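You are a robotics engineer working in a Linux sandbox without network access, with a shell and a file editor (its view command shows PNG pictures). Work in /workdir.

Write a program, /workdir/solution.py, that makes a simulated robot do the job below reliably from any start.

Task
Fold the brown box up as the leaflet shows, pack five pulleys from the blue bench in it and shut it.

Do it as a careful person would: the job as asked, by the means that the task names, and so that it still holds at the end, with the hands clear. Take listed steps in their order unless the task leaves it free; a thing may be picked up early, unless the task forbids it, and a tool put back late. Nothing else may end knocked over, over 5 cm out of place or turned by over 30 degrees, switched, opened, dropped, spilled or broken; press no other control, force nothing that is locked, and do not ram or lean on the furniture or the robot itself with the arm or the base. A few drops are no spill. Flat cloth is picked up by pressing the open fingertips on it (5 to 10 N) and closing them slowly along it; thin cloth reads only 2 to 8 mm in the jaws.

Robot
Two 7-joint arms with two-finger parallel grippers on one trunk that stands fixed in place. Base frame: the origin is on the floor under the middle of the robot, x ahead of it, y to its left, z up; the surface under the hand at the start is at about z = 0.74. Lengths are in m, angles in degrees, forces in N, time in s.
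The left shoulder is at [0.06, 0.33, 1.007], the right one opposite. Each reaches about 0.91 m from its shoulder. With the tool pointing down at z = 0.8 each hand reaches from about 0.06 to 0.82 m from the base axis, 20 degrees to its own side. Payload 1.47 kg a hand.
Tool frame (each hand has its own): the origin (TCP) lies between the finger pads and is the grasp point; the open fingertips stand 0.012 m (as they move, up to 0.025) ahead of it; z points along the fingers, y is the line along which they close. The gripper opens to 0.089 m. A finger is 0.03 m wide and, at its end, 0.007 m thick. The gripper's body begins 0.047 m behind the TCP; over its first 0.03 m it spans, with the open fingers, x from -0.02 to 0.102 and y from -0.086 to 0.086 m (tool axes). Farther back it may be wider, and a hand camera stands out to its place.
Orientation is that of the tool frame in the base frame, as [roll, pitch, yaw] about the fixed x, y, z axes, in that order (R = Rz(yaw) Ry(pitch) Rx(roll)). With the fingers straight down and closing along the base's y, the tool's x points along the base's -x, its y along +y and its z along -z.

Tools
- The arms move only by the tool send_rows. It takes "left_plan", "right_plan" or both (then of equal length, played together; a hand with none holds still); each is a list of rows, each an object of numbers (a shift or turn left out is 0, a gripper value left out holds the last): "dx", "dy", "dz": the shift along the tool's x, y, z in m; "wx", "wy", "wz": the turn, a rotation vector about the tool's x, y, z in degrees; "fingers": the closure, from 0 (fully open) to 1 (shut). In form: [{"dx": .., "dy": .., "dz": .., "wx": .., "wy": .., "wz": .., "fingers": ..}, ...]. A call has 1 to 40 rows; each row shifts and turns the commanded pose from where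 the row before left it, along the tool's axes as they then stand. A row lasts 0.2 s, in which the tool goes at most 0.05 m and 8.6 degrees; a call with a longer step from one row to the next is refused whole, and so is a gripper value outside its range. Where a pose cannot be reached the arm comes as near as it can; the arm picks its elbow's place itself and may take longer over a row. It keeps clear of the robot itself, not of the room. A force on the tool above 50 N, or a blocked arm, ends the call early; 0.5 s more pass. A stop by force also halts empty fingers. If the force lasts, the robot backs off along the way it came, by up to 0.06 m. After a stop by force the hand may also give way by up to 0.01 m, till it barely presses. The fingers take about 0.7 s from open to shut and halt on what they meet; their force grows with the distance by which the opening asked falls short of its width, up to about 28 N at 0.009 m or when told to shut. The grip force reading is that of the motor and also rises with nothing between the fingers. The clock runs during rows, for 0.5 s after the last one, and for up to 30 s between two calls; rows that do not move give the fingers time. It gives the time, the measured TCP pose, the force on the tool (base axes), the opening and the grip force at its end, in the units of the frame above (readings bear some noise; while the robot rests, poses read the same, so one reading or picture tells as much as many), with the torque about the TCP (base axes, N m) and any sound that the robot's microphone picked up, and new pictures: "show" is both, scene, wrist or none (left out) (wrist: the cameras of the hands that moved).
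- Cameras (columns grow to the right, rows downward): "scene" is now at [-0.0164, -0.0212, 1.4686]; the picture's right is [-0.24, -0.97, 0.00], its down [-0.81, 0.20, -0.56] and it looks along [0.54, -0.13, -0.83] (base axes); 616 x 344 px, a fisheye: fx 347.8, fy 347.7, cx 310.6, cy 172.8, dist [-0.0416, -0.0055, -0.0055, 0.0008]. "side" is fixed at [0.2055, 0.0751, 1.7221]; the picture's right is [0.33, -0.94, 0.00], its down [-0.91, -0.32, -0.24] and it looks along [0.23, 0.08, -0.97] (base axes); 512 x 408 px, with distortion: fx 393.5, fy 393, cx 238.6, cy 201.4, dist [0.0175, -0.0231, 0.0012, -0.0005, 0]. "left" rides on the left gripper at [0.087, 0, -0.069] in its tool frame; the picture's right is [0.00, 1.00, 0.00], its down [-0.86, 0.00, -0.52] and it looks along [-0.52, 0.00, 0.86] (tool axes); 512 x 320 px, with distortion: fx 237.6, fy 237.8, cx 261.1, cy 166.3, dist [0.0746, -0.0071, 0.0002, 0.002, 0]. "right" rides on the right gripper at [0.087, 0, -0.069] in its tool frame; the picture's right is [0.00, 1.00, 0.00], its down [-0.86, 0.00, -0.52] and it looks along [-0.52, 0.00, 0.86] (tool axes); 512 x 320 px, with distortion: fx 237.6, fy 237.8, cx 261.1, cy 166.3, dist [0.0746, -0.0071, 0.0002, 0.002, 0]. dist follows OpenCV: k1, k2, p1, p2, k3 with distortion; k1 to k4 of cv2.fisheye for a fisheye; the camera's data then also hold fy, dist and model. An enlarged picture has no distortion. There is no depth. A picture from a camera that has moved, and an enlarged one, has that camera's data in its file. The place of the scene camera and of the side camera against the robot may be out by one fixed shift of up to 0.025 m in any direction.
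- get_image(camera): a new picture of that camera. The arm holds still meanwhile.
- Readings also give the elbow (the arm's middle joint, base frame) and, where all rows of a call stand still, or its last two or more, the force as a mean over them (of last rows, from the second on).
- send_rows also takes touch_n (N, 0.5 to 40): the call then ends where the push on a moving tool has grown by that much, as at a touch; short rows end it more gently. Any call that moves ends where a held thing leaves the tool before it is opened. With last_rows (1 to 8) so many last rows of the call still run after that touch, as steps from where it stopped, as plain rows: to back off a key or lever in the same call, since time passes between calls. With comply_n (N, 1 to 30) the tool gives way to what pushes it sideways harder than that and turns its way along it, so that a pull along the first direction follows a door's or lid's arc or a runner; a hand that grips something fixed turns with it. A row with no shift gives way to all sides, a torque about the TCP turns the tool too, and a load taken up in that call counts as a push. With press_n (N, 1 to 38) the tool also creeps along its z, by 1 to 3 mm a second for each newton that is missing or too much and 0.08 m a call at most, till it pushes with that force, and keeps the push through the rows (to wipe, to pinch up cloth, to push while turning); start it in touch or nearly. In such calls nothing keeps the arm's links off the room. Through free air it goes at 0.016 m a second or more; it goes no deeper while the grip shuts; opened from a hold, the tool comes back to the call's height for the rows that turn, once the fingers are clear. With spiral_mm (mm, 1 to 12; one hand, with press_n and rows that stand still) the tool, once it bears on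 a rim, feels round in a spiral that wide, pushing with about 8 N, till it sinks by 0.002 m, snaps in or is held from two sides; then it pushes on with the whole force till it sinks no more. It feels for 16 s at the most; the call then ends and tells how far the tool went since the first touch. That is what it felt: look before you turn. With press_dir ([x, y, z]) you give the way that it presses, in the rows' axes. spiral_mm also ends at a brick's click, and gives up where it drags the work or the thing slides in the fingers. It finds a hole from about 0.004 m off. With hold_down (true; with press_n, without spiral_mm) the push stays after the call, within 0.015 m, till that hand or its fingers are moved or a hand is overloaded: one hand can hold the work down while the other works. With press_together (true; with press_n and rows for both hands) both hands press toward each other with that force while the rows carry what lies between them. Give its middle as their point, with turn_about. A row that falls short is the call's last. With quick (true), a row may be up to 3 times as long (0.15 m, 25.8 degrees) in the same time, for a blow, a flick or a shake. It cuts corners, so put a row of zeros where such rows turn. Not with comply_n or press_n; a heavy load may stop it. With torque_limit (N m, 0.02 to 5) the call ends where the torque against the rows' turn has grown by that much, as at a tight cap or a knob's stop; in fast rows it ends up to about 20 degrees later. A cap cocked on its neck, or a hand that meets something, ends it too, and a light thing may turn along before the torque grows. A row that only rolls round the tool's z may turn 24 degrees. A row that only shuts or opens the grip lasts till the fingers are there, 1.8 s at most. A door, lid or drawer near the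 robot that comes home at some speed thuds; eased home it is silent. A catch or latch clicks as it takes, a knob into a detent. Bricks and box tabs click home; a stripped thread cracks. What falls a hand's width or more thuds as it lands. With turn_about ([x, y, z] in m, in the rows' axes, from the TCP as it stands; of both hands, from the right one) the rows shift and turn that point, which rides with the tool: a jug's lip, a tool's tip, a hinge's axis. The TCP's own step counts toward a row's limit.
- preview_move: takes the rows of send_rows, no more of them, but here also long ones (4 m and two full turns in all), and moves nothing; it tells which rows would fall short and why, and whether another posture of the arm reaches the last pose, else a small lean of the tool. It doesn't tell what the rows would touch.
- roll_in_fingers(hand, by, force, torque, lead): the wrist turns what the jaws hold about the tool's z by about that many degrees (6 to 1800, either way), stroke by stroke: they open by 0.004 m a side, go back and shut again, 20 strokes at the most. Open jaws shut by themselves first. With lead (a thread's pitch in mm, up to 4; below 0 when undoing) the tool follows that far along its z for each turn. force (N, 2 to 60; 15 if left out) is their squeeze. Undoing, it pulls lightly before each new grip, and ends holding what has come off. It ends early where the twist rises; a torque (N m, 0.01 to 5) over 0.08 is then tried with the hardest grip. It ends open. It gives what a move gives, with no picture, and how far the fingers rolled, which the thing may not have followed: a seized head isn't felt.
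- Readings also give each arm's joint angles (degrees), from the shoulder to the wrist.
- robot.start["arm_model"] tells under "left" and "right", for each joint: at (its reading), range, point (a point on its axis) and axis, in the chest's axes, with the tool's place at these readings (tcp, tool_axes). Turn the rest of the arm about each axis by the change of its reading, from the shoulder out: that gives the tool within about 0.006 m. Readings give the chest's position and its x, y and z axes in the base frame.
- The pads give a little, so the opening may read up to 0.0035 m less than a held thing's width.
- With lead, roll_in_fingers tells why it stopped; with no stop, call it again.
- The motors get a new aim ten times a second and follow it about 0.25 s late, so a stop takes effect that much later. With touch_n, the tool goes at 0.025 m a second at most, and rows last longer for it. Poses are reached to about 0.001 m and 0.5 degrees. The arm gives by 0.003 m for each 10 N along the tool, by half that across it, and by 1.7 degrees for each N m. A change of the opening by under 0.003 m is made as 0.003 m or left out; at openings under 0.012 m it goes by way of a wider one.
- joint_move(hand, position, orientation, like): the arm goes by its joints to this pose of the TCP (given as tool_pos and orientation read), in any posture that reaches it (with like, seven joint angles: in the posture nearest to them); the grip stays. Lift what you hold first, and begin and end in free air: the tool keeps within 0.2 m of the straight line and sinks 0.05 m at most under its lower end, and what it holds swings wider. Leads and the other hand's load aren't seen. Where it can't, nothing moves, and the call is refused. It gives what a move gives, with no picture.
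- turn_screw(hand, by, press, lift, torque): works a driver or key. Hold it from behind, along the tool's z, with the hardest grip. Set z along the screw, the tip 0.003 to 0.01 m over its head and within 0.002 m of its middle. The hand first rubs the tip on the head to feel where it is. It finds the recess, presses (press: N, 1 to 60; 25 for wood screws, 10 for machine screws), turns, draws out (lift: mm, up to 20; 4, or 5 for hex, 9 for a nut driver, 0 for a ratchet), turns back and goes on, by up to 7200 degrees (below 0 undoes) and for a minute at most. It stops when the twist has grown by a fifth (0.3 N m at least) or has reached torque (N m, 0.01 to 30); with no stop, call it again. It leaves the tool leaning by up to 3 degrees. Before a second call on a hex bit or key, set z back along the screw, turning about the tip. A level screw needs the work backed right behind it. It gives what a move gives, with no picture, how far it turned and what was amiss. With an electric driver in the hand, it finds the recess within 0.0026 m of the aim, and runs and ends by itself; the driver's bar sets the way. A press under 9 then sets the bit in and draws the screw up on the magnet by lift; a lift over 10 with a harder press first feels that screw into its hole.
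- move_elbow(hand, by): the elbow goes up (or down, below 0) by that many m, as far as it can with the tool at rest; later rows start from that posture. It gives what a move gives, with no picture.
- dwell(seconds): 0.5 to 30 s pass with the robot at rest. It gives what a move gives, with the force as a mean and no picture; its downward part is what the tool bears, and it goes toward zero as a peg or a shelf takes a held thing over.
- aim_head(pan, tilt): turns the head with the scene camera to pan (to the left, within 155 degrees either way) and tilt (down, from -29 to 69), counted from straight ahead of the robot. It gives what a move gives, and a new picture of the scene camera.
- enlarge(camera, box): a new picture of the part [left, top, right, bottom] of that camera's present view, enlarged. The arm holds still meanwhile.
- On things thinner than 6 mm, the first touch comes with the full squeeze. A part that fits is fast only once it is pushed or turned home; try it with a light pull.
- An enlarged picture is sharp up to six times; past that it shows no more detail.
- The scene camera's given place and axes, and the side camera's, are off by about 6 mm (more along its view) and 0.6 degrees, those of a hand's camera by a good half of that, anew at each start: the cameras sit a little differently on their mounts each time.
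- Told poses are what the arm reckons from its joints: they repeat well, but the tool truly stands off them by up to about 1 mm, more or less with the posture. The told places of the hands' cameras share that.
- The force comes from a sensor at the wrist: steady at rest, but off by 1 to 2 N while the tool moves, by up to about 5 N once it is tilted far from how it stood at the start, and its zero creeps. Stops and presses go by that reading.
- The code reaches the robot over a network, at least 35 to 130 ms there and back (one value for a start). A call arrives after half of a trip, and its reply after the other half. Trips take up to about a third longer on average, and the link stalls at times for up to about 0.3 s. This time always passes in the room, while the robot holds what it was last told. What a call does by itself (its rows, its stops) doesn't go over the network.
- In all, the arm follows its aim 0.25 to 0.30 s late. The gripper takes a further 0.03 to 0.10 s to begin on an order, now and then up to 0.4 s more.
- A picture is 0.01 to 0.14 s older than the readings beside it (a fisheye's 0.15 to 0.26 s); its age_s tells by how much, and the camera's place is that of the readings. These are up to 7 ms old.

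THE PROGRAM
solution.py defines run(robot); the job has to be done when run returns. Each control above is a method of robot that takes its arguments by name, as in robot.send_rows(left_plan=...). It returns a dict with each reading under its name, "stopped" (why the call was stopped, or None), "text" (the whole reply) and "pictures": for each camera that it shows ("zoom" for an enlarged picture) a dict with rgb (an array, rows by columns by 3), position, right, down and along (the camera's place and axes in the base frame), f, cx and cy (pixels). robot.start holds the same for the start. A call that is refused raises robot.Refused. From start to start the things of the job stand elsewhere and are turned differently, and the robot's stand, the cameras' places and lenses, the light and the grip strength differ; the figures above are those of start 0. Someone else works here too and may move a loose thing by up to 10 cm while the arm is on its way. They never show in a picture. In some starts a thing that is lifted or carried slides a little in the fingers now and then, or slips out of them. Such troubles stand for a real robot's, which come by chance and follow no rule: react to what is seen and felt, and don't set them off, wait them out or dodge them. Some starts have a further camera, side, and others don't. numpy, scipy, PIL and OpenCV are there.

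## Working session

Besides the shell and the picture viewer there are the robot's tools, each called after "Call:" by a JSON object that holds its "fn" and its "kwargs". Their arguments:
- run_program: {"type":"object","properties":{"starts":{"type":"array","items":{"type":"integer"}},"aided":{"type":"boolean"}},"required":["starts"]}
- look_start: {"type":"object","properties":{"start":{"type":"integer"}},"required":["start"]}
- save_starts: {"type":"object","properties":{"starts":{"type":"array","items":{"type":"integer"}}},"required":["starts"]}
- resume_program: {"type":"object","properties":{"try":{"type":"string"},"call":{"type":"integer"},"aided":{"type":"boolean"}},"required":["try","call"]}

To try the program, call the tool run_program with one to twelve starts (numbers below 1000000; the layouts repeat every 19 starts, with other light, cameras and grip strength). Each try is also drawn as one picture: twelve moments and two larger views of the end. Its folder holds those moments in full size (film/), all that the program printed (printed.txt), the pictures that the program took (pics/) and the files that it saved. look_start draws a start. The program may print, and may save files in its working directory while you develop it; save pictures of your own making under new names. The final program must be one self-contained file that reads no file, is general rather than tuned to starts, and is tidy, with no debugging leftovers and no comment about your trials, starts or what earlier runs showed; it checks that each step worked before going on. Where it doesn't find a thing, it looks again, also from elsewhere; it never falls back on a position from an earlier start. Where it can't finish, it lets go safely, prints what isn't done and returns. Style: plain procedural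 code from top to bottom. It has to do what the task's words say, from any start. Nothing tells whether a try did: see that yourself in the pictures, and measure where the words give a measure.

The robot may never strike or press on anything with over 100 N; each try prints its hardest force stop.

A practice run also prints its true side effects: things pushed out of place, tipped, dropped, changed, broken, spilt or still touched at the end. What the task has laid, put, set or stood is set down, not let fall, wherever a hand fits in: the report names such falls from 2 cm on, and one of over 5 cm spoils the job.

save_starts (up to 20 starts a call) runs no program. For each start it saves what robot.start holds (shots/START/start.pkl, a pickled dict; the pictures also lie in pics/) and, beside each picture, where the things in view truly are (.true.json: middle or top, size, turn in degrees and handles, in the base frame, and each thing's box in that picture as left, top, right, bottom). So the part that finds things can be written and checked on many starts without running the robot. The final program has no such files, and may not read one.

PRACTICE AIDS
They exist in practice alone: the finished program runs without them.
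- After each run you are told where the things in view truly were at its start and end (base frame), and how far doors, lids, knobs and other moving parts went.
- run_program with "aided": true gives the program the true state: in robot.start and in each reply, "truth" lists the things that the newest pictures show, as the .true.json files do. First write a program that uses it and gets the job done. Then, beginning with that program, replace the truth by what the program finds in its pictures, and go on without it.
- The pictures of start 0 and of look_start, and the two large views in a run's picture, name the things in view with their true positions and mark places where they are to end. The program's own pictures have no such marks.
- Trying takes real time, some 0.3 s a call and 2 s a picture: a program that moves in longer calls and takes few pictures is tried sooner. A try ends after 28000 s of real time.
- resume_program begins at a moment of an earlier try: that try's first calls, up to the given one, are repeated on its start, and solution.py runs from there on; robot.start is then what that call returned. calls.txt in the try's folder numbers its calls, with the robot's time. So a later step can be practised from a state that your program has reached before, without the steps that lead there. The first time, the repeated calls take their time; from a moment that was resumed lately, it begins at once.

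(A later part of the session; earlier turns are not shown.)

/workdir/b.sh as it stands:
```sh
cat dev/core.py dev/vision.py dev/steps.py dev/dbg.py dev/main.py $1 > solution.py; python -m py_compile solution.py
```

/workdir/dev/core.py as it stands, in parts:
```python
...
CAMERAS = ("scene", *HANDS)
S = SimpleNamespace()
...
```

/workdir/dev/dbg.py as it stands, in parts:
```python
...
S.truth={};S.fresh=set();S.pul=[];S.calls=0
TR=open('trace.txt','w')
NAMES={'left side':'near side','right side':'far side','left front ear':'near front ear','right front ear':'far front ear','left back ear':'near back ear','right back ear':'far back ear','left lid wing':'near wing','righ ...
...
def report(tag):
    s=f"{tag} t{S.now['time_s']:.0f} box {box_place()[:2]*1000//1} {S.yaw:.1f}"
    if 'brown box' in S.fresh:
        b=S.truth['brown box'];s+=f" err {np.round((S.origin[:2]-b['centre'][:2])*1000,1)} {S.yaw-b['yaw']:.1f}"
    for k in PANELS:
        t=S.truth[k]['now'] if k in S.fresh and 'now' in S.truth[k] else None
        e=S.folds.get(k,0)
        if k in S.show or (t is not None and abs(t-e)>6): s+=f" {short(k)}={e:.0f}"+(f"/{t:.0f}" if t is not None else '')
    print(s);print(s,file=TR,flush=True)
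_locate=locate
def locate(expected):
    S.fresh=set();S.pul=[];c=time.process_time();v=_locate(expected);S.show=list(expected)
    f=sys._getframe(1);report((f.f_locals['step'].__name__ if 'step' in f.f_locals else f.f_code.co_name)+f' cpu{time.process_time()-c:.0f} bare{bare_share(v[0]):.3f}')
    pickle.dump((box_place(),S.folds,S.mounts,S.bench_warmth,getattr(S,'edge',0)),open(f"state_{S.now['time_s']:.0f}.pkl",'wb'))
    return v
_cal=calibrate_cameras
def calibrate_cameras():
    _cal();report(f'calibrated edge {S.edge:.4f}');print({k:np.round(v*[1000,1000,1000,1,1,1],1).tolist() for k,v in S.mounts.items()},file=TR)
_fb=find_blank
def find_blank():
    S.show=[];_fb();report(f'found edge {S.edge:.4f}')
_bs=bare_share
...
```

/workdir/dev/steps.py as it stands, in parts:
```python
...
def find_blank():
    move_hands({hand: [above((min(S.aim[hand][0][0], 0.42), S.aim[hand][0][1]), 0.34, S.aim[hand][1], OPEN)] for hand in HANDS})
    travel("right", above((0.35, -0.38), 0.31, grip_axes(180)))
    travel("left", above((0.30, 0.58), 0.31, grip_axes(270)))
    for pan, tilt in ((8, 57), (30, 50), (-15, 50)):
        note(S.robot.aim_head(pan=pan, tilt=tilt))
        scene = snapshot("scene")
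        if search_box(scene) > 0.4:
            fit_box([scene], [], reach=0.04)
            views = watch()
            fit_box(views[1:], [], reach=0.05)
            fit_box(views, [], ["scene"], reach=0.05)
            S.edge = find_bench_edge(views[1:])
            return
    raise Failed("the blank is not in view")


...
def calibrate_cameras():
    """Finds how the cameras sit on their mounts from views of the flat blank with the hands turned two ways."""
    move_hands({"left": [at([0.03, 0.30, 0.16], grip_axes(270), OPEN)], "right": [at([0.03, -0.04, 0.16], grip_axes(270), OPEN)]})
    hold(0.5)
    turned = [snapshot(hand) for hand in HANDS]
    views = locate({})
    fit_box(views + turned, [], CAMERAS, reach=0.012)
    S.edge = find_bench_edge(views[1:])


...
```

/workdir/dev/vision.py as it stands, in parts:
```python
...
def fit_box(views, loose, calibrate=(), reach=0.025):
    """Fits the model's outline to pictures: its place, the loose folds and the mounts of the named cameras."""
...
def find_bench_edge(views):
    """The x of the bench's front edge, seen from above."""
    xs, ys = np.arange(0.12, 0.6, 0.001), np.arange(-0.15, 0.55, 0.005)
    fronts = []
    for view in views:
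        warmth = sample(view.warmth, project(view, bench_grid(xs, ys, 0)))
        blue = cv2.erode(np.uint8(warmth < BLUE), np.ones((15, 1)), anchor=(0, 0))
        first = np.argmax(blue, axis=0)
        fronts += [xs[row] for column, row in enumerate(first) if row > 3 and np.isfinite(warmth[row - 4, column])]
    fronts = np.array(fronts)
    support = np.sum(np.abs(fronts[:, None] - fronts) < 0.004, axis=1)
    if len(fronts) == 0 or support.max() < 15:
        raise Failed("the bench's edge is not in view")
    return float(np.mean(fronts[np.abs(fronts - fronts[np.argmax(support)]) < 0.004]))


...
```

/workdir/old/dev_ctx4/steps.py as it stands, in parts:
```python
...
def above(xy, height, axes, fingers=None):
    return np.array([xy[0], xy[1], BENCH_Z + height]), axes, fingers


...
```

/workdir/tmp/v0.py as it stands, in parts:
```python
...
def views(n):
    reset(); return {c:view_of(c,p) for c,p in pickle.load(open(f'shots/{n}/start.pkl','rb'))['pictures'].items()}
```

Call:
{"fn": "run_program", "kwargs": {"starts": [4,17,13], "aided": true}}

```text
start 4: the program crashed; ended at 124 s after 92 calls; force stops 0; side effects: none; picture: runs/048_start4/film.png
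truly, at the start (base frame, m): brown box middle [0.424, 0.209, 0.741], turned -1.0 degrees; pulley middle [0.277, -0.018, 0.749], turned -105.0 degrees; brown box inside top [0.424, 0.211, 0.743], turned -1.0 degrees; pulley middle [0.285, -0.103, 0.749], turned -59.0 degrees; pulley middle [0.547, -0.024, 0.749], turned 3.0 degrees; pulley middle [0.4, -0.025, 0.749], turned -40.0 degrees; pulley middle [0.471, -0.128, 0.749], turned 12.0 degrees; brown box left side middle [0.308, 0.211, 0.741], turned to 0.0 degrees (shut 90.0, open 0.0); brown box inner wall middle [0.421, 0.034, 0.741], turned to 0.0 degrees (shut 90.0, open 0.0); brown box back wall middle [0.426, 0.33, 0.741], turned to -0.0 degrees (shut 90.0, open 0.0); brown box wall top middle [0.422, 0.061, 0.741], turned to -0.0 degrees (shut 90.0, open 0.0); brown box left back ear middle [0.311, 0.331, 0.741], turned to 0.0 degrees (shut 90.0, open 0.0); brown box right side middle [0.54, 0.208, 0.741], turned to 0.0 degrees (shut 90.0, open 0.0); brown box front wall middle [0.422, 0.089, 0.741], turned to -0.0 degrees (shut 90.0, open 0.0); brown box right back ear middle [0.541, 0.328, 0.741], turned to 0.0 degrees (shut 90.0, open 0.0); brown box left front ear middle [0.307, 0.089, 0.741], turned to -0.0 degrees (shut 90.0, open 0.0)
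truly, at the end (base frame, m): brown box middle [0.591, 0.187, 0.742], turned 1.0 degrees; pulley middle [0.372, -0.11, 0.749], turned -46.0 degrees; brown box inside top [0.591, 0.188, 0.743], turned 1.0 degrees; pulley middle [0.551, -0.091, 0.749], turned 3.0 degrees; pulley middle [0.402, -0.19, 0.749], turned -80.0 degrees; pulley middle [0.285, -0.103, 0.749], turned -59.0 degrees; pulley middle [0.471, -0.128, 0.749], turned 12.0 degrees; brown box lid middle [0.588, 0.423, 0.741], turned to 0.0 degrees (shut 90.0, open 0.0); brown box inner wall middle [0.592, 0.011, 0.742], turned to 0.0 degrees (shut 90.0, open 0.0); brown box wall top middle [0.592, 0.038, 0.742], turned to 0.1 degrees (shut 90.0, open 0.0); brown box left lid wing middle [0.482, 0.425, 0.742], turned to 0.1 degrees (shut 90.0, open 0.0); brown box front wall middle [0.592, 0.066, 0.741], turned to -0.0 degrees (shut 90.0, open 0.0); brown box back wall middle [0.589, 0.307, 0.742], turned to -0.0 degrees (shut 90.0, open 0.0); brown box left front ear middle [0.476, 0.063, 0.742], turned to 0.0 degrees (shut 90.0, open 0.0); brown box left back ear middle [0.474, 0.305, 0.742], turned to 0.0 degrees (shut 90.0, open 0.0); brown box lid flap middle [0.587, 0.534, 0.742], turned to 0.0 degrees (shut 90.0, open 0.0)
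truly, parts that move: brown box left side turns from 90 (shut) to 0 (open) degrees: 0 at the start, 0 to 0 on the way, 0 at the end; brown box inner wall turns from 90 (shut) to 0 (open) degrees: 0 at the start, 0 to 0 on the way, 0 at the end; brown box back wall turns from 90 (shut) to 0 (open) degrees: -0 at the start, -0 to -0 on the way, -0 at the end; brown box wall top turns from 90 (shut) to 0 (open) degrees: -0 at the start, -0 to 0.1 on the way, 0.1 at the end; brown box left back ear turns from 90 (shut) to 0 (open) degrees: 0 at the start, 0 to 0 on the way, 0 at the end; brown box right side turns from 90 (shut) to 0 (open) degrees: 0 at the start, 0 to 0.1 on the way, 0.1 at the end; brown box front wall turns from 90 (shut) to 0 (open) degrees: -0 at the start, -0 to -0 on the way, -0 at the end; brown box right back ear turns from 90 (shut) to 0 (open) degrees: 0 at the start, 0 to 0 on the way, 0 at the end
found edge 0.2177 t14 box [422. 209.] -0.8 err [-1.   0.8] 0.2
clear_the_way cpu0 bare0.000 t55 box [423. 209.] -0.8 err [-1.   0.8] 0.2
drag_blank cpu0 bare0.000 t70 box [344. 180.] -0.9 err [-0.8  0.6] 0.1
calibrate_cameras cpu0 bare0.000 t78 box [344. 180.] -0.9 err [-0.7  0.6] 0.1
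calibrated edge 0.4881 t78 box [346. 180.] -1.1 err [1.3 0.5] -0.1
drag_blank cpu0 bare0.000 t97 box [590. 187.] 1.4 err [1.6 0.8] 0.4
drag_blank cpu0 bare0.000 t110 box [591. 187.] 0.9 err [1.3 0.4] -0.1
drag_blank cpu0 bare0.000 t124 box [591. 186.] 0.7 err [ 0.8 -0. ] -0.3
Traceback (most recent call last):
  File "solution.py", line 1118, in run
    lay_out()
    ~~~~~~~^^
  File "solution.py", line 1059, in lay_out
    raise Failed("the blank could not be laid at the bench's edge")
<run_path>.Failed: the blank could not be laid at the bench's edge

start 17: the program ran to its end; ended at 88 s after 62 calls; force stops 0; side effects: none; picture: runs/048_start17/film.png
truly, at the start (base frame, m): brown box middle [0.577, 0.324, 0.741], turned -21.0 degrees; pulley middle [0.452, -0.003, 0.749], turned -64.0 degrees; brown box inside top [0.578, 0.326, 0.743], turned -21.0 degrees; pulley middle [0.551, -0.141, 0.749], turned 21.0 degrees; pulley middle [0.462, 0.094, 0.749], turned -57.0 degrees; pulley middle [0.423, -0.085, 0.749], turned -65.0 degrees; pulley middle [0.549, 0.026, 0.749], turned 17.0 degrees; brown box left front ear middle [0.425, 0.252, 0.741], turned to -0.0 degrees (shut 90.0, open 0.0); brown box left side middle [0.469, 0.366, 0.741], turned to 0.0 degrees (shut 90.0, open 0.0); brown box front wall middle [0.533, 0.212, 0.741], turned to -0.0 degrees (shut 90.0, open 0.0); brown box wall top middle [0.523, 0.186, 0.741], turned to -0.0 degrees (shut 90.0, open 0.0); brown box inner wall middle [0.513, 0.161, 0.741], turned to 0.0 degrees (shut 90.0, open 0.0); brown box left back ear middle [0.513, 0.478, 0.741], turned to 0.0 degrees (shut 90.0, open 0.0)
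truly, at the end (base frame, m): brown box middle [0.497, 0.19, 0.742], turned -4.0 degrees; pulley middle [0.463, -0.161, 0.749], turned -96.0 degrees; brown box inside top [0.497, 0.192, 0.743], turned -4.0 degrees; pulley middle [0.62, -0.089, 0.749], turned 16.0 degrees; pulley middle [0.414, -0.228, 0.749], turned -62.0 degrees; pulley middle [0.423, -0.085, 0.749], turned -65.0 degrees; pulley middle [0.551, -0.141, 0.749], turned 21.0 degrees; brown box lid middle [0.512, 0.426, 0.741], turned to 0.0 degrees (shut 90.0, open 0.0); brown box right lid wing middle [0.618, 0.422, 0.742], turned to 0.1 degrees (shut 90.0, open 0.0); brown box inner wall middle [0.485, 0.016, 0.742], turned to 0.0 degrees (shut 90.0, open 0.0); brown box right front ear middle [0.604, 0.061, 0.742], turned to 0.0 degrees (shut 90.0, open 0.0); brown box wall top middle [0.487, 0.043, 0.741], turned to 0.0 degrees (shut 90.0, open 0.0); brown box front wall middle [0.488, 0.07, 0.742], turned to -0.0 degrees (shut 90.0, open 0.0); brown box back wall middle [0.505, 0.311, 0.742], turned to 0.0 degrees (shut 90.0, open 0.0); brown box right back ear middle [0.62, 0.303, 0.742], turned to 0.0 degrees (shut 90.0, open 0.0); brown box lid flap middle [0.52, 0.537, 0.742], turned to 0.0 degrees (shut 90.0, open 0.0)
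truly, parts that move: brown box left front ear turns from 90 (shut) to 0 (open) degrees: -0 at the start, -0 to -0 on the way, 0 at the end; brown box left side turns from 90 (shut) to 0 (open) degrees: 0 at the start, 0 to 0 on the way, 0 at the end; brown box front wall turns from 90 (shut) to 0 (open) degrees: -0 at the start, -0 to -0 on the way, -0 at the end; brown box wall top turns from 90 (shut) to 0 (open) degrees: -0 at the start, -0 to -0 on the way, 0 at the end; brown box inner wall turns from 90 (shut) to 0 (open) degrees: 0 at the start, 0 to 0 on the way, 0 at the end; brown box left back ear turns from 90 (shut) to 0 (open) degrees: 0 at the start, 0 to 0 on the way, 0 at the end; brown box left lid wing turns from 90 (shut) to 0 (open) degrees: 0 at the start, 0 to 0 on the way, 0 at the end; brown box lid turns from 90 (shut) to 0 (open) degrees: 0 at the start, 0 to 0 on the way, 0 at the end
found edge 0.3706 t15 box [576. 322.] -22.5 err [-0.5 -1.3] -1.5
clear_the_way cpu0 bare0.000 t61 box [576. 323.] -22.6 err [-0.6 -0.9] -1.6
drag_blank cpu0 bare0.000 t79 box [494. 190.] -4.8 err [-2.6  0.3] -0.8
calibrate_cameras cpu0 bare0.000 t87 box [494. 189.] -4.8 err [-2.6 -0. ] -0.8
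calibrated edge 0.3745 t87 box [497. 189.] -3.8 err [ 0.3 -0.4] 0.2

start 13: the program ran to its end; ended at 77 s after 63 calls; force stops 0; side effects: none; picture: runs/048_start13/film.png
truly, at the start (base frame, m): brown box middle [0.586, 0.23, 0.741], turned -17.0 degrees; pulley middle [0.473, -0.21, 0.749], turned -72.0 degrees; brown box inside top [0.586, 0.231, 0.743], turned -17.0 degrees; pulley middle [0.552, -0.05, 0.749], turned -39.0 degrees; pulley middle [0.569, -0.184, 0.749], turned -2.0 degrees; pulley middle [0.659, -0.136, 0.749], turned -5.0 degrees; pulley middle [0.433, -0.067, 0.749], turned -89.0 degrees; brown box left front ear middle [0.44, 0.146, 0.741], turned to -0.0 degrees (shut 90.0, open 0.0); brown box front wall middle [0.551, 0.114, 0.741], turned to -0.0 degrees (shut 90.0, open 0.0); brown box wall top middle [0.543, 0.088, 0.741], turned to -0.0 degrees (shut 90.0, open 0.0); brown box inner wall middle [0.535, 0.062, 0.741], turned to 0.0 degrees (shut 90.0, open 0.0); brown box left side middle [0.475, 0.263, 0.741], turned to 0.0 degrees (shut 90.0, open 0.0); brown box right front ear middle [0.661, 0.079, 0.741], turned to -0.0 degrees (shut 90.0, open 0.0); brown box left back ear middle [0.51, 0.378, 0.741], turned to 0.0 degrees (shut 90.0, open 0.0); brown box right side middle [0.696, 0.196, 0.741], turned to 0.0 degrees (shut 90.0, open 0.0); brown box back wall middle [0.62, 0.345, 0.741], turned to -0.0 degrees (shut 90.0, open 0.0)
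truly, at the end (base frame, m): brown box middle [0.5, 0.181, 0.742], turned -2.0 degrees; pulley middle [0.522, -0.104, 0.749], turned -62.0 degrees; brown box inside top [0.5, 0.183, 0.743], turned -2.0 degrees; pulley middle [0.418, -0.129, 0.749], turned -88.0 degrees; pulley middle [0.569, -0.184, 0.749], turned -2.0 degrees; pulley middle [0.659, -0.136, 0.749], turned -5.0 degrees; pulley middle [0.473, -0.21, 0.749], turned -72.0 degrees; brown box lid middle [0.508, 0.417, 0.741], turned to 0.0 degrees (shut 90.0, open 0.0); brown box right lid wing middle [0.614, 0.417, 0.742], turned to 0.0 degrees (shut 90.0, open 0.0); brown box inner wall middle [0.495, 0.006, 0.742], turned to 0.0 degrees (shut 90.0, open 0.0); brown box wall top middle [0.495, 0.033, 0.742], turned to 0.1 degrees (shut 90.0, open 0.0); brown box right front ear middle [0.612, 0.055, 0.742], turned to 0.0 degrees (shut 90.0, open 0.0); brown box front wall middle [0.496, 0.061, 0.741], turned to -0.0 degrees (shut 90.0, open 0.0); brown box back wall middle [0.504, 0.302, 0.742], turned to -0.0 degrees (shut 90.0, open 0.0); brown box right back ear middle [0.619, 0.298, 0.742], turned to 0.0 degrees (shut 90.0, open 0.0); brown box lid flap middle [0.511, 0.528, 0.742], turned to 0.0 degrees (shut 90.0, open 0.0)
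truly, parts that move: brown box left front ear turns from 90 (shut) to 0 (open) degrees: -0 at the start, -0 to -0 on the way, 0 at the end; brown box front wall turns from 90 (shut) to 0 (open) degrees: -0 at the start, -0 to -0 on the way, -0 at the end; brown box wall top turns from 90 (shut) to 0 (open) degrees: -0 at the start, -0 to 0.1 on the way, 0.1 at the end; brown box inner wall turns from 90 (shut) to 0 (open) degrees: 0 at the start, 0 to 0 on the way, 0 at the end; brown box left side turns from 90 (shut) to 0 (open) degrees: 0 at the start, 0 to 0 on the way, 0 at the end; brown box right front ear turns from 90 (shut) to 0 (open) degrees: -0 at the start, -0 to -0 on the way, 0 at the end; brown box left back ear turns from 90 (shut) to 0 (open) degrees: 0 at the start, 0 to 0 on the way, 0 at the end; brown box right side turns from 90 (shut) to 0 (open) degrees: 0 at the start, 0 to 0 on the way, 0 at the end
found edge 0.3709 t14 box [583. 232.] -17.0 err [-2.7  2.1] 0.0
clear_the_way cpu0 bare0.000 t41 box [583. 232.] -17.0 err [-2.8  2.1] 0.0
drag_blank cpu0 bare0.000 t56 box [502. 184.] -5.9 err [-3.   2.8] 0.1
calibrate_cameras cpu0 bare0.000 t63 box [503. 184.] -5.9 err [-3.   2.6] 0.1
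calibrated edge 0.3738 t63 box [505. 181.] -5.7 err [-0.7 -0.9] 0.3
drag_blank cpu0 bare0.000 t77 box [499. 180.] -1.9 err [-0.1 -0.4] 0.1
```

```bash
cd /workdir; python - <<'E'
v=open('dev/vision.py').read()
v=v.replace('''"""The x of the bench's front edge, seen from above."""
    xs, ys = np.arange(0.12, 0.6, 0.001)''','''"""The x of the bench's front edge, seen from above."""
    xs, ys = np.arange(0.12, S.origin[0], 0.001)''')
open('dev/vision.py','w').write(v)
s=open('dev/steps.py').read()
s=s.replace('''            S.edge = find_bench_edge(views[1:])
            return
''','''            S.edge = find_bench_edge(views[1:])
            return views
''')
s=s.replace('''    views = locate({})
    fit_box(views + turned, [], CAMERAS, reach=0.012)
    S.edge = find_bench_edge(views[1:])
''','''    fit_box(locate({}) + turned, [], CAMERAS, reach=0.012)
''')
open('dev/steps.py','w').write(s)
m=open('dev/main.py').read()
m=m.replace('''    find_blank()
''','''    views = find_blank()
''').replace('''    calibrate_cameras()
''','''    calibrate_cameras()
    S.edge = find_bench_edge(views[1:])
''')
open('dev/main.py','w').write(m)
d=open('dev/dbg.py').read()
d=d.replace("S.show=[];_fb();report(f'found edge {S.edge:.4f}')","S.show=[];v=_fb();report(f'found edge {S.edge:.4f}');return v")
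d=d.replace("report(f'calibrated edge {S.edge:.4f}')","report('calibrated')")
d=d.replace("    print(s);print(s,file=TR,flush=True)","    print(s,file=TR,flush=True);print(s,file=LOG,flush=True)")
d=d.replace("TR=open('trace.txt','w')","TR=open('trace.txt','w');LOG=open('log.txt','w')\n_print=print\ndef print(*a,**k):\n    if 'file' not in k:\n        _print(*a,file=LOG,flush=True);_print(*a,file=TR,flush=True)\n    _print(*a,**k)")
open('dev/dbg.py','w').write(d)
E
cat > dev/m1.py <<'E'

_run=run
def run(robot):
    try: _run(robot);print('DONE')
    except Exception as e:
        import traceback
        traceback.print_exc(file=LOG);LOG.flush();print('END',repr(e)[:200])
E
sh b.sh dev/m1.py; ls runs/048_start4 | head -20
```

```text
calls.txt
film
film.png
pics
printed.txt
solution.py
state_110.pkl
state_124.pkl
state_55.pkl
state_70.pkl
state_78.pkl
state_97.pkl
trace.txt
```

Call:
{"fn": "run_program", "kwargs": {"starts": [0,4,17,9], "aided": true}}

```text
start 0: the program ran to its end; ended at 455 s after 285 calls; force stops 0; side effects: none; picture: runs/049_start0/film.png
truly, at the start (base frame, m): brown box middle [0.485, 0.201, 0.741], turned 1.0 degrees; pulley middle [0.38, -0.144, 0.749], turned -88.0 degrees; brown box inside top [0.485, 0.203, 0.743], turned 1.0 degrees; pulley middle [0.361, -0.007, 0.749], turned -87.0 degrees; pulley middle [0.502, -0.148, 0.749], turned -13.0 degrees; pulley middle [0.45, -0.025, 0.749], turned -40.0 degrees; pulley middle [0.542, -0.063, 0.749], turned 5.0 degrees; brown box left side middle [0.369, 0.2, 0.741], turned to 0.0 degrees (shut 90.0, open 0.0); brown box inner wall middle [0.487, 0.026, 0.741], turned to 0.0 degrees (shut 90.0, open 0.0); brown box left front ear middle [0.371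, 0.077, 0.741], turned to -0.0 degrees (shut 90.0, open 0.0); brown box front wall middle [0.486, 0.081, 0.741], turned to -0.0 degrees (shut 90.0, open 0.0); brown box left back ear middle [0.368, 0.32, 0.741], turned to 0.0 degrees (shut 90.0, open 0.0); brown box back wall middle [0.483, 0.322, 0.741], turned to -0.0 degrees (shut 90.0, open 0.0); brown box wall top middle [0.487, 0.053, 0.741], turned to -0.0 degrees (shut 90.0, open 0.0); brown box right side middle [0.601, 0.203, 0.741], turned to 0.0 degrees (shut 90.0, open 0.0); brown box right front ear middle [0.602, 0.08, 0.741], turned to -0.0 degrees (shut 90.0, open 0.0)
truly, at the end (base frame, m): brown box middle [0.376, 0.235, 0.741], turned -2.0 degrees; pulley middle [0.312, -0.199, 0.749], turned -87.0 degrees; brown box inside top [0.376, 0.237, 0.743], turned -2.0 degrees; pulley middle [0.588, -0.134, 0.749], turned -62.0 degrees; pulley middle [0.557, -0.215, 0.749], turned 5.0 degrees; pulley middle [0.38, -0.144, 0.749], turned -88.0 degrees; pulley middle [0.502, -0.148, 0.749], turned -13.0 degrees; brown box right lid wing middle [0.491, 0.466, 0.776], turned to 1.2 degrees (shut 90.0, open 0.0); brown box lid middle [0.385, 0.467, 0.775], turned to -0.8 degrees (shut 90.0, open 0.0); brown box right back ear middle [0.444, 0.328, 0.766], turned to 85.9 degrees (shut 90.0, open 0.0); brown box lid flap middle [0.389, 0.575, 0.802], turned to 0.3 degrees (shut 90.0, open 0.0); brown box wall top middle [0.372, 0.142, 0.789], turned to 91.6 degrees (shut 90.0, open 0.0); brown box back wall middle [0.38, 0.355, 0.748], turned to 14.5 degrees (shut 90.0, open 0.0); brown box right front ear middle [0.434, 0.139, 0.766], turned to 89.6 degrees (shut 90.0, open 0.0); brown box front wall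 middle [0.372, 0.138, 0.766], turned to 89.4 degrees (shut 90.0, open 0.0); brown box left back ear middle [0.315, 0.331, 0.766], turned to 88.9 degrees (shut 90.0, open 0.0)
truly, parts that move: brown box left side turns from 90 (shut) to 0 (open) degrees: 0 at the start, 0 to 146.8 on the way, 89.4 at the end; brown box inner wall turns from 90 (shut) to 0 (open) degrees: 0 at the start, 0 to 108.6 on the way, 87.6 at the end; brown box left front ear turns from 90 (shut) to 0 (open) degrees: -0 at the start, -28.1 to 148.4 on the way, 89.6 at the end; brown box front wall turns from 90 (shut) to 0 (open) degrees: -0 at the start, -0.1 to 90.6 on the way, 89.4 at the end; brown box left back ear turns from 90 (shut) to 0 (open) degrees: 0 at the start, -28.1 to 159.7 on the way, 88.9 at the end; brown box back wall turns from 90 (shut) to 0 (open) degrees: -0 at the start, -0 to 56 on the way, 14.5 at the end; brown box wall top turns from 90 (shut) to 0 (open) degrees: -0 at the start, -0 to 97.3 on the way, 91.6 at the end; brown box right side turns from 90 (shut) to 0 (open) degrees: 0 at the start, -0.1 to 145.4 on the way, 89.5 at the end
score_back_wall: right hand out of reach, approached as far as the arm can: row 10 (row 10: the arm would meet the other arm; short by 0.007 m and 3.0 degrees)
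score_back_wall: right hand out of reach, approached as far as the arm can: row 10 (row 10: the arm would meet the other arm; short by 0.014 m and 5.0 degrees)
score_back_wall: right hand out of reach, approached as far as the arm can: row 9 (row 9: the arm would meet the other arm; short by 0.006 m and 2.0 degrees)
END Failed('score_back_wall did not work')

start 4: the program ran to its end; ended at 745 s after 445 calls; force stops 3, the hardest at 63 N; side effects: none; picture: runs/049_start4/film.png
truly, at the start (base frame, m): brown box middle [0.424, 0.209, 0.741], turned -1.0 degrees; pulley middle [0.277, -0.018, 0.749], turned -105.0 degrees; brown box inside top [0.424, 0.211, 0.743], turned -1.0 degrees; pulley middle [0.285, -0.103, 0.749], turned -59.0 degrees; pulley middle [0.547, -0.024, 0.749], turned 3.0 degrees; pulley middle [0.4, -0.025, 0.749], turned -40.0 degrees; pulley middle [0.471, -0.128, 0.749], turned 12.0 degrees; brown box left side middle [0.308, 0.211, 0.741], turned to 0.0 degrees (shut 90.0, open 0.0); brown box inner wall middle [0.421, 0.034, 0.741], turned to 0.0 degrees (shut 90.0, open 0.0); brown box back wall middle [0.426, 0.33, 0.741], turned to -0.0 degrees (shut 90.0, open 0.0); brown box wall top middle [0.422, 0.061, 0.741], turned to -0.0 degrees (shut 90.0, open 0.0); brown box left back ear middle [0.311, 0.331, 0.741], turned to 0.0 degrees (shut 90.0, open 0.0); brown box right side middle [0.54, 0.208, 0.741], turned to 0.0 degrees (shut 90.0, open 0.0); brown box front wall middle [0.422, 0.089, 0.741], turned to -0.0 degrees (shut 90.0, open 0.0); brown box right back ear middle [0.541, 0.328, 0.741], turned to 0.0 degrees (shut 90.0, open 0.0); brown box left front ear middle [0.307, 0.089, 0.741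], turned to -0.0 degrees (shut 90.0, open 0.0)
truly, at the end (base frame, m): brown box middle [0.353, -0.006, 0.741], turned -12.0 degrees; pulley middle [0.317, 0.051, 0.752], turned -38.0 degrees; brown box inside top [0.354, -0.005, 0.743], turned -12.0 degrees; pulley middle [0.355, 0.002, 0.752], turned -9.0 degrees; pulley middle [0.299, -0.03, 0.752], turned 8.0 degrees; pulley middle [0.41, 0.032, 0.752], turned -71.0 degrees; pulley middle [0.394, -0.05, 0.752], turned 1.0 degrees; brown box lid flap middle [0.395, 0.194, 0.937], turned to 64.7 degrees (shut 90.0, open 0.0); brown box lid middle [0.39, 0.17, 0.839], turned to 48.7 degrees (shut 90.0, open 0.0); brown box right lid wing middle [0.471, 0.137, 0.85], turned to 92.8 degrees (shut 90.0, open 0.0); brown box left lid wing middle [0.298, 0.173, 0.85], turned to 78.3 degrees (shut 90.0, open 0.0); brown box wall top middle [0.335, -0.098, 0.789], turned to 94.7 degrees (shut 90.0, open 0.0); brown box right front ear middle [0.396, -0.111, 0.766], turned to 89.6 degrees (shut 90.0, open 0.0); brown box front wall middle [0.334, -0.101, 0.766], turned to 89.4 degrees (shut 90.0, open 0.0); brown box inner wall middle [0.335, -0.094, 0.765], turned to 84.4 degrees (shut 90.0, open 0.0); brown box right side middle [0.443, -0.025, 0.766], turned to 89.8 degrees (shut 90.0, open 0.0)
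truly, parts that move: brown box left side turns from 90 (shut) to 0 (open) degrees: 0 at the start, 0 to 152.4 on the way, 89.7 at the end; brown box inner wall turns from 90 (shut) to 0 (open) degrees: 0 at the start, 0 to 108.8 on the way, 84.4 at the end; brown box back wall turns from 90 (shut) to 0 (open) degrees: -0 at the start, -3.2 to 90.5 on the way, 75.5 at the end; brown box wall top turns from 90 (shut) to 0 (open) degrees: -0 at the start, -0 to 97.1 on the way, 94.7 at the end; brown box left back ear turns from 90 (shut) to 0 (open) degrees: 0 at the start, -51.2 to 152.8 on the way, 87.1 at the end; brown box right side turns from 90 (shut) to 0 (open) degrees: 0 at the start, -0.1 to 146 on the way, 89.8 at the end; brown box front wall turns from 90 (shut) to 0 (open) degrees: -0 at the start, -0.1 to 90.7 on the way, 89.4 at the end; brown box right back ear turns from 90 (shut) to 0 (open) degrees: 0 at the start, -27.2 to 153 on the way, 90 at the end
shut_lid: stopped in row 3 (left hand): the force on the tool passed its limit at 50 N (the readings are from after the stop); the commanded pose is now the measured one
shut_lid: stopped in row 19 (left hand): the force on the tool passed its limit at 61 N (the readings are from after the stop); the commanded pose is now the measured one
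shut_lid: stopped in row 18 (left hand): the force on the tool passed its limit at 63 N (the readings are from after the stop); the commanded pose is now the measured one
END Failed('shut_lid did not work')

start 17: the program ran to its end; ended at 448 s after 279 calls; force stops 0; side effects: none; picture: runs/049_start17/film.png
truly, at the start (base frame, m): brown box middle [0.577, 0.324, 0.741], turned -21.0 degrees; pulley middle [0.452, -0.003, 0.749], turned -64.0 degrees; brown box inside top [0.578, 0.326, 0.743], turned -21.0 degrees; pulley middle [0.551, -0.141, 0.749], turned 21.0 degrees; pulley middle [0.462, 0.094, 0.749], turned -57.0 degrees; pulley middle [0.423, -0.085, 0.749], turned -65.0 degrees; pulley middle [0.549, 0.026, 0.749], turned 17.0 degrees; brown box left front ear middle [0.425, 0.252, 0.741], turned to -0.0 degrees (shut 90.0, open 0.0); brown box left side middle [0.469, 0.366, 0.741], turned to 0.0 degrees (shut 90.0, open 0.0); brown box front wall middle [0.533, 0.212, 0.741], turned to -0.0 degrees (shut 90.0, open 0.0); brown box wall top middle [0.523, 0.186, 0.741], turned to -0.0 degrees (shut 90.0, open 0.0); brown box inner wall middle [0.513, 0.161, 0.741], turned to 0.0 degrees (shut 90.0, open 0.0); brown box left back ear middle [0.513, 0.478, 0.741], turned to 0.0 degrees (shut 90.0, open 0.0)
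truly, at the end (base frame, m): brown box middle [0.491, 0.178, 0.741], turned -9.0 degrees; pulley middle [0.618, -0.09, 0.749], turned -76.0 degrees; brown box inside top [0.491, 0.18, 0.743], turned -9.0 degrees; pulley middle [0.463, -0.16, 0.749], turned -5.0 degrees; pulley middle [0.414, -0.229, 0.749], turned -63.0 degrees; pulley middle [0.423, -0.085, 0.749], turned -65.0 degrees; pulley middle [0.551, -0.141, 0.749], turned 21.0 degrees; brown box back wall middle [0.508, 0.296, 0.75], turned to 20.0 degrees (shut 90.0, open 0.0); brown box left back ear middle [0.441, 0.28, 0.766], turned to 89.6 degrees (shut 90.0, open 0.0); brown box lid middle [0.524, 0.404, 0.787], turned to -1.2 degrees (shut 90.0, open 0.0); brown box right back ear middle [0.569, 0.262, 0.766], turned to 86.9 degrees (shut 90.0, open 0.0); brown box left side middle [0.4, 0.192, 0.766], turned to 89.9 degrees (shut 90.0, open 0.0); brown box left lid wing middle [0.42, 0.423, 0.788], turned to 0.1 degrees (shut 90.0, open 0.0); brown box right lid wing middle [0.63, 0.391, 0.789], turned to 1.3 degrees (shut 90.0, open 0.0); brown box left front ear middle [0.415, 0.095, 0.766], turned to 89.6 degrees (shut 90.0, open 0.0); brown box wall top middle [0.477, 0.085, 0.789], turned to 91.3 degrees (shut 90.0, open 0.0)
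truly, parts that move: brown box left front ear turns from 90 (shut) to 0 (open) degrees: -0 at the start, -38.3 to 149.2 on the way, 89.6 at the end; brown box left side turns from 90 (shut) to 0 (open) degrees: 0 at the start, 0 to 149.3 on the way, 89.9 at the end; brown box front wall turns from 90 (shut) to 0 (open) degrees: -0 at the start, -0.1 to 90.6 on the way, 89.4 at the end; brown box wall top turns from 90 (shut) to 0 (open) degrees: -0 at the start, -0 to 97.3 on the way, 91.3 at the end; brown box inner wall turns from 90 (shut) to 0 (open) degrees: 0 at the start, 0 to 109.8 on the way, 87.9 at the end; brown box left back ear turns from 90 (shut) to 0 (open) degrees: 0 at the start, -38.2 to 157.4 on the way, 89.6 at the end; brown box left lid wing turns from 90 (shut) to 0 (open) degrees: 0 at the start, 0 to 0.1 on the way, 0.1 at the end; brown box lid turns from 90 (shut) to 0 (open) degrees: 0 at the start, -2.2 to 1.1 on the way, -1.2 at the end
score_back_wall: right hand out of reach, approached as far as the arm can: row 10 (row 10: the arm would meet the other arm; short by 0.004 m and 1.0 degrees)
score_back_wall: the fingers met the card's edge
score_back_wall: right hand out of reach, approached as far as the arm can: row 10 (row 10: the arm is stretched; short by 0.008 m and 3.0 degrees)
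END Failed('right hand out of reach, approached as far as the arm can: row 1 (row 1: the arm is stretched; short by 0.01 m and 0.0 degrees)')

start 9: the program ran to its end; ended at 461 s after 293 calls; force stops 0; side effects: none; picture: runs/049_start9/film.png
truly, at the start (base frame, m): brown box middle [0.494, 0.333, 0.741], turned -33.0 degrees; pulley middle [0.418, -0.083, 0.749], turned -64.0 degrees; brown box inside top [0.495, 0.334, 0.743], turned -33.0 degrees; pulley middle [0.5, 0.045, 0.749], turned -42.0 degrees; pulley middle [0.591, -0.047, 0.749], turned -4.0 degrees; pulley middle [0.508, -0.101, 0.749], turned -32.0 degrees; pulley middle [0.392, 0.065, 0.749], turned -96.0 degrees; brown box right side middle [0.59, 0.269, 0.741], turned to 0.0 degrees (shut 90.0, open 0.0); brown box back wall middle [0.56, 0.434, 0.741], turned to -0.0 degrees (shut 90.0, open 0.0); brown box right back ear middle [0.656, 0.37, 0.741], turned to 0.0 degrees (shut 90.0, open 0.0); brown box left side middle [0.397, 0.396, 0.741], turned to 0.0 degrees (shut 90.0, open 0.0); brown box front wall middle [0.428, 0.231, 0.741], turned to -0.0 degrees (shut 90.0, open 0.0); brown box left back ear middle [0.463, 0.496, 0.741], turned to 0.0 degrees (shut 90.0, open 0.0); brown box right front ear middle [0.523, 0.167, 0.741], turned to -0.0 degrees (shut 90.0, open 0.0); brown box lid middle [0.623, 0.53, 0.741], turned to 0.0 degrees (shut 90.0, open 0.0); brown box right lid wing middle [0.713, 0.475, 0.741], turned to 0.0 degrees (shut 90.0, open 0.0)
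truly, at the end (base frame, m): brown box middle [0.448, 0.154, 0.741], turned -10.0 degrees; pulley middle [0.358, -0.151, 0.749], turned -97.0 degrees; brown box inside top [0.449, 0.156, 0.743], turned -10.0 degrees; pulley middle [0.59, -0.126, 0.749], turned -83.0 degrees; pulley middle [0.526, -0.187, 0.749], turned 16.0 degrees; pulley middle [0.508, -0.101, 0.749], turned -32.0 degrees; pulley middle [0.417, -0.084, 0.749], turned -64.0 degrees; brown box right back ear middle [0.529, 0.237, 0.767], turned to 85.5 degrees (shut 90.0, open 0.0); brown box wall top middle [0.427, 0.03, 0.782], turned to 54.7 degrees (shut 90.0, open 0.0); brown box inner wall middle [0.431, 0.053, 0.79], turned to 63.0 degrees (shut 90.0, open 0.0); brown box lid middle [0.488, 0.387, 0.745], turned to -1.0 degrees (shut 90.0, open 0.0); brown box right lid wing middle [0.593, 0.373, 0.746], turned to 1.3 degrees (shut 90.0, open 0.0); brown box right front ear middle [0.495, 0.05, 0.767], turned to 85.4 degrees (shut 90.0, open 0.0); brown box back wall middle [0.468, 0.273, 0.742], turned to 2.2 degrees (shut 90.0, open 0.0); brown box left back ear middle [0.398, 0.254, 0.767], turned to 97.3 degrees (shut 90.0, open 0.0); brown box front wall middle [0.43, 0.044, 0.76], turned to 50.0 degrees (shut 90.0, open 0.0)
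truly, parts that move: brown box right side turns from 90 (shut) to 0 (open) degrees: 0 at the start, -0.1 to 144.9 on the way, 85 at the end; brown box back wall turns from 90 (shut) to 0 (open) degrees: -0 at the start, -0 to 55 on the way, 2.2 at the end; brown box right back ear turns from 90 (shut) to 0 (open) degrees: 0 at the start, -24.1 to 150.8 on the way, 85.5 at the end; brown box left side turns from 90 (shut) to 0 (open) degrees: 0 at the start, 0 to 147 on the way, 87.9 at the end; brown box front wall turns from 90 (shut) to 0 (open) degrees: -0 at the start, -0.1 to 90.6 on the way, 50 at the end; brown box left back ear turns from 90 (shut) to 0 (open) degrees: 0 at the start, -28.7 to 172 on the way, 97.3 at the end; brown box right front ear turns from 90 (shut) to 0 (open) degrees: -0 at the start, -24.2 to 152.6 on the way, 85.4 at the end; brown box lid turns from 90 (shut) to 0 (open) degrees: 0 at the start, -2.2 to 2.2 on the way, -1 at the end
score_back_wall: right hand out of reach, approached as far as the arm can: row 10 (row 10: the arm would meet the other arm; short by 0.009 m and 4.0 degrees)
score_back_wall: the fingers met the card's edge
score_back_wall: the fingers met the card's edge
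END Failed('score_back_wall did not work')
```

```bash
cd /workdir; for d in runs/049_*; do echo == $d; cut -c1-190 $d/log.txt | grep -v '^ '; done
```

```text
== runs/049_start0
found edge 0.2726 t16 box [485. 200.] 0.9 err [ 0.2 -0.6] -0.1
clear_the_way cpu0 bare0.000 t60 box [485. 202.] 0.8 err [ 0.4 -0.5] -0.2
drag_blank cpu0 bare0.000 t75 box [401. 181.] -0.3 err [ 0.4 -0.8] -0.3
calibrate_cameras cpu0 bare0.000 t84 box [401. 181.] -0.3 err [ 0.1 -0.7] -0.3
calibrated t84 box [400. 181.] -0.3 err [-0.8 -0.7] -0.3
score_far_side cpu0 bare0.000 t112 box [400. 181.] -0.4 err [-0.5  0.5] -0.4 fs=16
fold_side cpu1 bare0.000 t144 box [398. 181.] -0.2 err [-0.2 -0.7] -0.2 ns=82 nfe=-12 nbe=-11 fs=16
fold_side cpu0 bare0.000 t178 box [396. 175.] -0.3 err [-0.4 -0.4] -0.3 ns=81 fs=88/85 ffe=-11/-10 fbe=-10/-10
fold_back_ears cpu1 bare0.000 t218 box [397. 170.] -2.5 err [ 0.5 -0.6] 0.5 ns=66 nbe=96 fs=81 fbe=89/86
fold_front_ears cpu1 bare0.000 t267 box [396. 170.] -2.0 err [-0.7 -0.2] -0.0 ns=83 nfe=90 fs=84 ffe=85/88
score_front_wall cpu1 bare0.000 t304 box [397. 173.] -2.0 err [-0.1  0.1] -0.0 fw=19/20 ns=85 nfe=90/84 fs=83
roll_front_wall cpu0 bare0.000 t352 box [397. 175.] -1.5 err [-0.   0.3] 0.5 fw=88/90 wt=90/80 iw=90/99
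seat_tabs cpu0 bare0.000 t362 box [392. 168.] -1.5 err [-0.6 -0.4] 0.5
slide_box cpu0 bare0.000 t377 box [393. 110.] -2.1 err [-0.7 -0.3] -0.1
score_back_wall: right hand out of reach, approached as far as the arm can: row 10 (row 10: the arm would meet the other arm; short by 0.007 m and 3.0 degrees)
score_back_wall cpu0 bare0.000 t402 box [395. 145.] -2.9 err [-0.5 -1.4] 0.1 bw=14/15 nbe=96/89
score_back_wall: right hand out of reach, approached as far as the arm can: row 10 (row 10: the arm would meet the other arm; short by 0.014 m and 5.0 degrees)
score_back_wall cpu1 bare0.000 t427 box [386. 192.] -2.6 err [-0.7 -0.9] 0.4 bw=15/16 nbe=96/89
score_back_wall: right hand out of reach, approached as far as the arm can: row 9 (row 9: the arm would meet the other arm; short by 0.006 m and 2.0 degrees)
score_back_wall cpu1 bare0.000 t454 box [375. 234.] -2.1 err [-0.7 -0.6] -0.1 bw=14/14 nbe=96/89
Traceback (most recent call last):
<run_path>.Failed: score_back_wall did not work
END Failed('score_back_wall did not work')
== runs/049_start17
found edge 0.3700 t14 box [575. 322.] -22.6 err [-1.1 -1.6] -1.6
clear_the_way cpu0 bare0.000 t59 box [576. 322.] -22.6 err [-1.  -1.4] -1.6
drag_blank cpu0 bare0.000 t76 box [493. 190.] -5.1 err [-2.1 -0.3] -1.1
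calibrate_cameras cpu0 bare0.000 t84 box [494. 190.] -5.0 err [-1.8 -0.5] -1.0
calibrated t84 box [497. 190.] -3.9 err [ 1.  -0.5] 0.1
score_far_side cpu0 bare0.000 t113 box [497. 191.] -4.1 err [0.9 0. ] -0.1 fs=15
fold_side cpu1 bare0.000 t146 box [495. 191.] -3.7 err [ 0.3 -0.2] 0.3 ns=106 nfe=-16 nbe=-16 fs=15
fold_side cpu1 bare0.000 t180 box [492. 187.] -3.5 err [ 1.4 -0.9] 0.5 ns=83 fs=85 ffe=-8/-9 fbe=-9/-9
fold_back_ears cpu0 bare0.000 t222 box [492. 182.] -5.1 err [ 1.5 -0.7] -0.1 ns=81 nbe=96 fs=80 fbe=91/88
fold_front_ears cpu0 bare0.000 t271 box [491. 182.] -4.3 err [ 0.8 -0.9] -0.3 ns=87 nfe=82 fs=85 ffe=88/87
score_front_wall cpu1 bare0.000 t307 box [493. 185.] -4.4 err [1.4 0.6] -0.4 fw=18/20 ns=91 fs=86
roll_front_wall cpu0 bare0.000 t357 box [495. 186.] -4.7 err [ 1.6 -0.1] 0.3 fw=87/90 wt=90/80 iw=90/99
seat_tabs cpu0 bare0.000 t368 box [489. 179.] -4.7 err [ 0.8 -0.5] 0.3
slide_box cpu0 bare0.000 t383 box [490. 110.] -4.6 err [ 1.  -0.4] 0.4
score_back_wall: right hand out of reach, approached as far as the arm can: row 10 (row 10: the arm would meet the other arm; short by 0.004 m and 1.0 degrees)
score_back_wall cpu0 bare0.000 t408 box [493. 142.] -5.6 err [ 1.2 -1. ] 0.4 bw=17/18
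score_back_wall: the fingers met the card's edge
score_back_wall cpu0 bare0.000 t426 box [486. 146.] -7.4 err [ 0.7 -1.1] -0.4 bw=8/9
score_back_wall: right hand out of reach, approached as far as the arm can: row 10 (row 10: the arm is stretched; short by 0.008 m and 3.0 degrees)
Traceback (most recent call last):
<run_path>.Failed: right hand out of reach, approached as far as the arm can: row 10 (row 10: the arm is stretched; short by 0.008 m and 3.0 degrees)

During handling of the above exception, another exception occurred:

Traceback (most recent call last):
<run_path>.Failed: right hand out of reach, approached as far as the arm can: row 1 (row 1: the arm is stretched; short by 0.01 m and 0.0 degrees)
END Failed('right hand out of reach, approached as far as the arm can: row 1 (row 1: the arm is stretched; short by 0.01 m and 0.0 degrees)')
== runs/049_start4
found edge 0.2181 t15 box [422. 209.] -0.8 err [-1.   0.8] 0.2
clear_the_way cpu0 bare0.000 t58 box [423. 209.] -0.8 err [-0.8  0.7] 0.2
drag_blank cpu0 bare0.000 t73 box [345. 180.] -0.4 err [-1.6  0.3] 0.6
calibrate_cameras cpu0 bare0.000 t81 box [345. 180.] -0.5 err [-1.7  0.6] 0.5
calibrated t81 box [347. 180.] -0.7 err [0.4 0.3] 0.3
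score_far_side cpu0 bare0.000 t108 box [342. 181.] 0.0 err [1.3 1.5] 0.0 fs=16
fold_side cpu1 bare0.000 t139 box [341. 181.] 0.1 err [0.6 1.2] 0.1 ns=70 nfe=-15 nbe=-14 fs=16
fold_side cpu1 bare0.000 t170 box [340. 181.] 0.1 err [1.2 1.1] 0.1 ns=89 nfe=-25 nbe=-25 fs=16
fold_side cpu1 bare0.000 t202 box [338. 175.] 0.0 err [1.4 0.8] 0.0 ns=88 fs=88 ffe=-12/-11 fbe=-12/-11
fold_back_ears cpu1 bare0.000 t241 box [353. 164.] -11.7 err [ 1.2 -0.2] 0.3 ns=91 nbe=1/2 fs=81 fbe=88/87
fold_back_ears cpu1 bare0.000 t277 box [350. 161.] -11.9 err [ 0.8 -0.7] 0.1 ns=89 nbe=86 fs=80 fbe=92/90
fold_front_ears cpu0 bare0.000 t323 box [350. 162.] -10.9 err [ 1.6 -0.2] 0.1 ns=93 nfe=84 fs=87 ffe=84/87
score_front_wall cpu0 bare0.000 t360 box [352. 164.] -11.1 err [ 1.3 -0.9] -0.1 fw=21/20 ns=91 fs=87
roll_front_wall cpu0 bare0.000 t405 box [353. 165.] -11.5 err [ 1.1 -0.1] -0.5 fw=89/90 wt=90/80 iw=90/99
seat_tabs cpu0 bare0.000 t415 box [351. 156.] -11.7 err [ 1.2 -0.3] 0.3
slide_box cpu0 bare0.000 t429 box [350. 108.] -10.7 err [ 0.5 -0.8] 0.3
score_back_wall cpu0 bare0.000 t465 box [351. 109.] -10.9 err [ 0.8 -1. ] 0.1 bw=17/19
raise_lid cpu0 bare0.000 t546 box [351. 106.] -11.1 err [ 1.5 -0.1] -0.1 bw=9 fl=40/38 nwg=50/51 fwg=54/51
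crease_lid cpu0 bare0.000 t604 box [349. 100.] -10.9 err [ 1.  -0.5] 0.1 bw=9 fl=60/59 nwg=84/81 fwg=96/93
pack_and_shut cpu0 bare0.000 t605 box [349. 100.] -11.0 err [ 0.8 -0.3] 0.0
pack_and_shut cpu0 bare0.000 t674 box [349. 100.] -11.0 err [ 0.8 -0.4] 0.0
shut_lid: stopped in row 3 (left hand): the force on the tool passed its limit at 50 N (the readings are from after the stop); the commanded pose is now the measured one
shut_lid cpu1 bare0.237 t698 box [357.  97.] -11.8 err [17.3 76.4] 1.2 bw=-14 lid=21/16 fl=88/60
shut_lid: stopped in row 19 (left hand): the force on the tool passed its limit at 61 N (the readings are from after the stop); the commanded pose is now the measured one
shut_lid cpu1 bare0.113 t721 box [355.  51.] -12.2 err [ 9.5 37.3] -0.2 bw=74 lid=-91/49 fl=88/65
shut_lid: stopped in row 18 (left hand): the force on the tool passed its limit at 63 N (the readings are from after the stop); the commanded pose is now the measured one
shut_lid cpu1 bare0.214 t744 box [364.  41.] -11.4 err [11.1 47.7] 0.6 bw=-1 lid=-11/49 fl=88/65
Traceback (most recent call last):
<run_path>.Failed: shut_lid did not work
END Failed('shut_lid did not work')
== runs/049_start9
found edge 0.3220 t16 box [492. 333.] -33.3 err [-1.4  0.5] -0.3
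clear_the_way cpu0 bare0.000 t59 box [492. 333.] -33.3 err [-1.5  0.2] -0.3
drag_blank cpu0 bare0.000 t75 box [442. 190.] -7.2 err [-1.7  1.4] -0.2
calibrate_cameras cpu0 bare0.000 t83 box [442. 190.] -7.2 err [-1.5  1.2] -0.2
calibrated t83 box [444. 188.] -7.1 err [ 0.3 -0.5] -0.1
drag_blank cpu0 bare0.000 t97 box [450. 180.] -2.3 err [ 1.1 -0.6] -0.3
score_far_side cpu0 bare0.000 t125 box [451. 186.] -4.3 err [1.  0.3] -0.3 fs=17
fold_side cpu1 bare0.000 t156 box [448. 187.] -4.0 err [0.5 0.1] 0.0 ns=85 nfe=-12 nbe=-13 fs=16
fold_side cpu0 bare0.000 t189 box [446. 182.] -3.9 err [1.1 0.3] 0.1 ns=84 fs=84 ffe=-9/-9 fbe=-9/-9
fold_back_ears cpu1 bare0.000 t229 box [451. 174.] -9.0 err [ 1.2 -0.6] -0.0 ns=65 nbe=104 fs=80/80 fbe=89/86
fold_front_ears cpu1 bare0.000 t278 box [448. 175.] -8.5 err [ 0.6 -0.8] 0.5 ns=88 nfe=95 fs=86 ffe=81/87
score_front_wall cpu0 bare0.000 t317 box [450. 179.] -8.6 err [1.7 0.3] 0.4 fw=18/20 ns=88 fs=86
roll_front_wall cpu0 bare0.000 t372 box [452. 180.] -8.6 err [ 1.1 -0.7] 0.4 fw=87/90 wt=90/70 iw=90/109
seat_tabs cpu0 bare0.000 t382 box [452. 181.] -8.5 err [ 0.8 -1. ] 0.5 wt=90/70 iw=90/108
slide_box cpu0 bare0.000 t396 box [452. 110.] -8.1 err [ 1.2 -0.8] -0.1 wt=90/70 iw=90/108
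score_back_wall: right hand out of reach, approached as far as the arm can: row 10 (row 10: the arm would meet the other arm; short by 0.009 m and 4.0 degrees)
score_back_wall cpu0 bare0.000 t422 box [457. 141.] -8.8 err [ 0.7 -1. ] 0.2 wt=90/70 bw=15/16 nbe=104/97
score_back_wall: the fingers met the card's edge
score_back_wall cpu0 bare0.008 t440 box [447. 121.] -10.8 err [ -3.3 -26.2] 0.2 fw=90/52 wt=90/54 iw=90/61 bw=6/7
score_back_wall: the fingers met the card's edge
score_back_wall cpu0 bare0.015 t461 box [445. 129.] -9.5 err [ -3. -25.] 0.5 fw=90/50 wt=90/55 iw=90/63 bw=8/2 nbe=104/97
Traceback (most recent call last):
<run_path>.Failed: score_back_wall did not work
END Failed('score_back_wall did not work')
```

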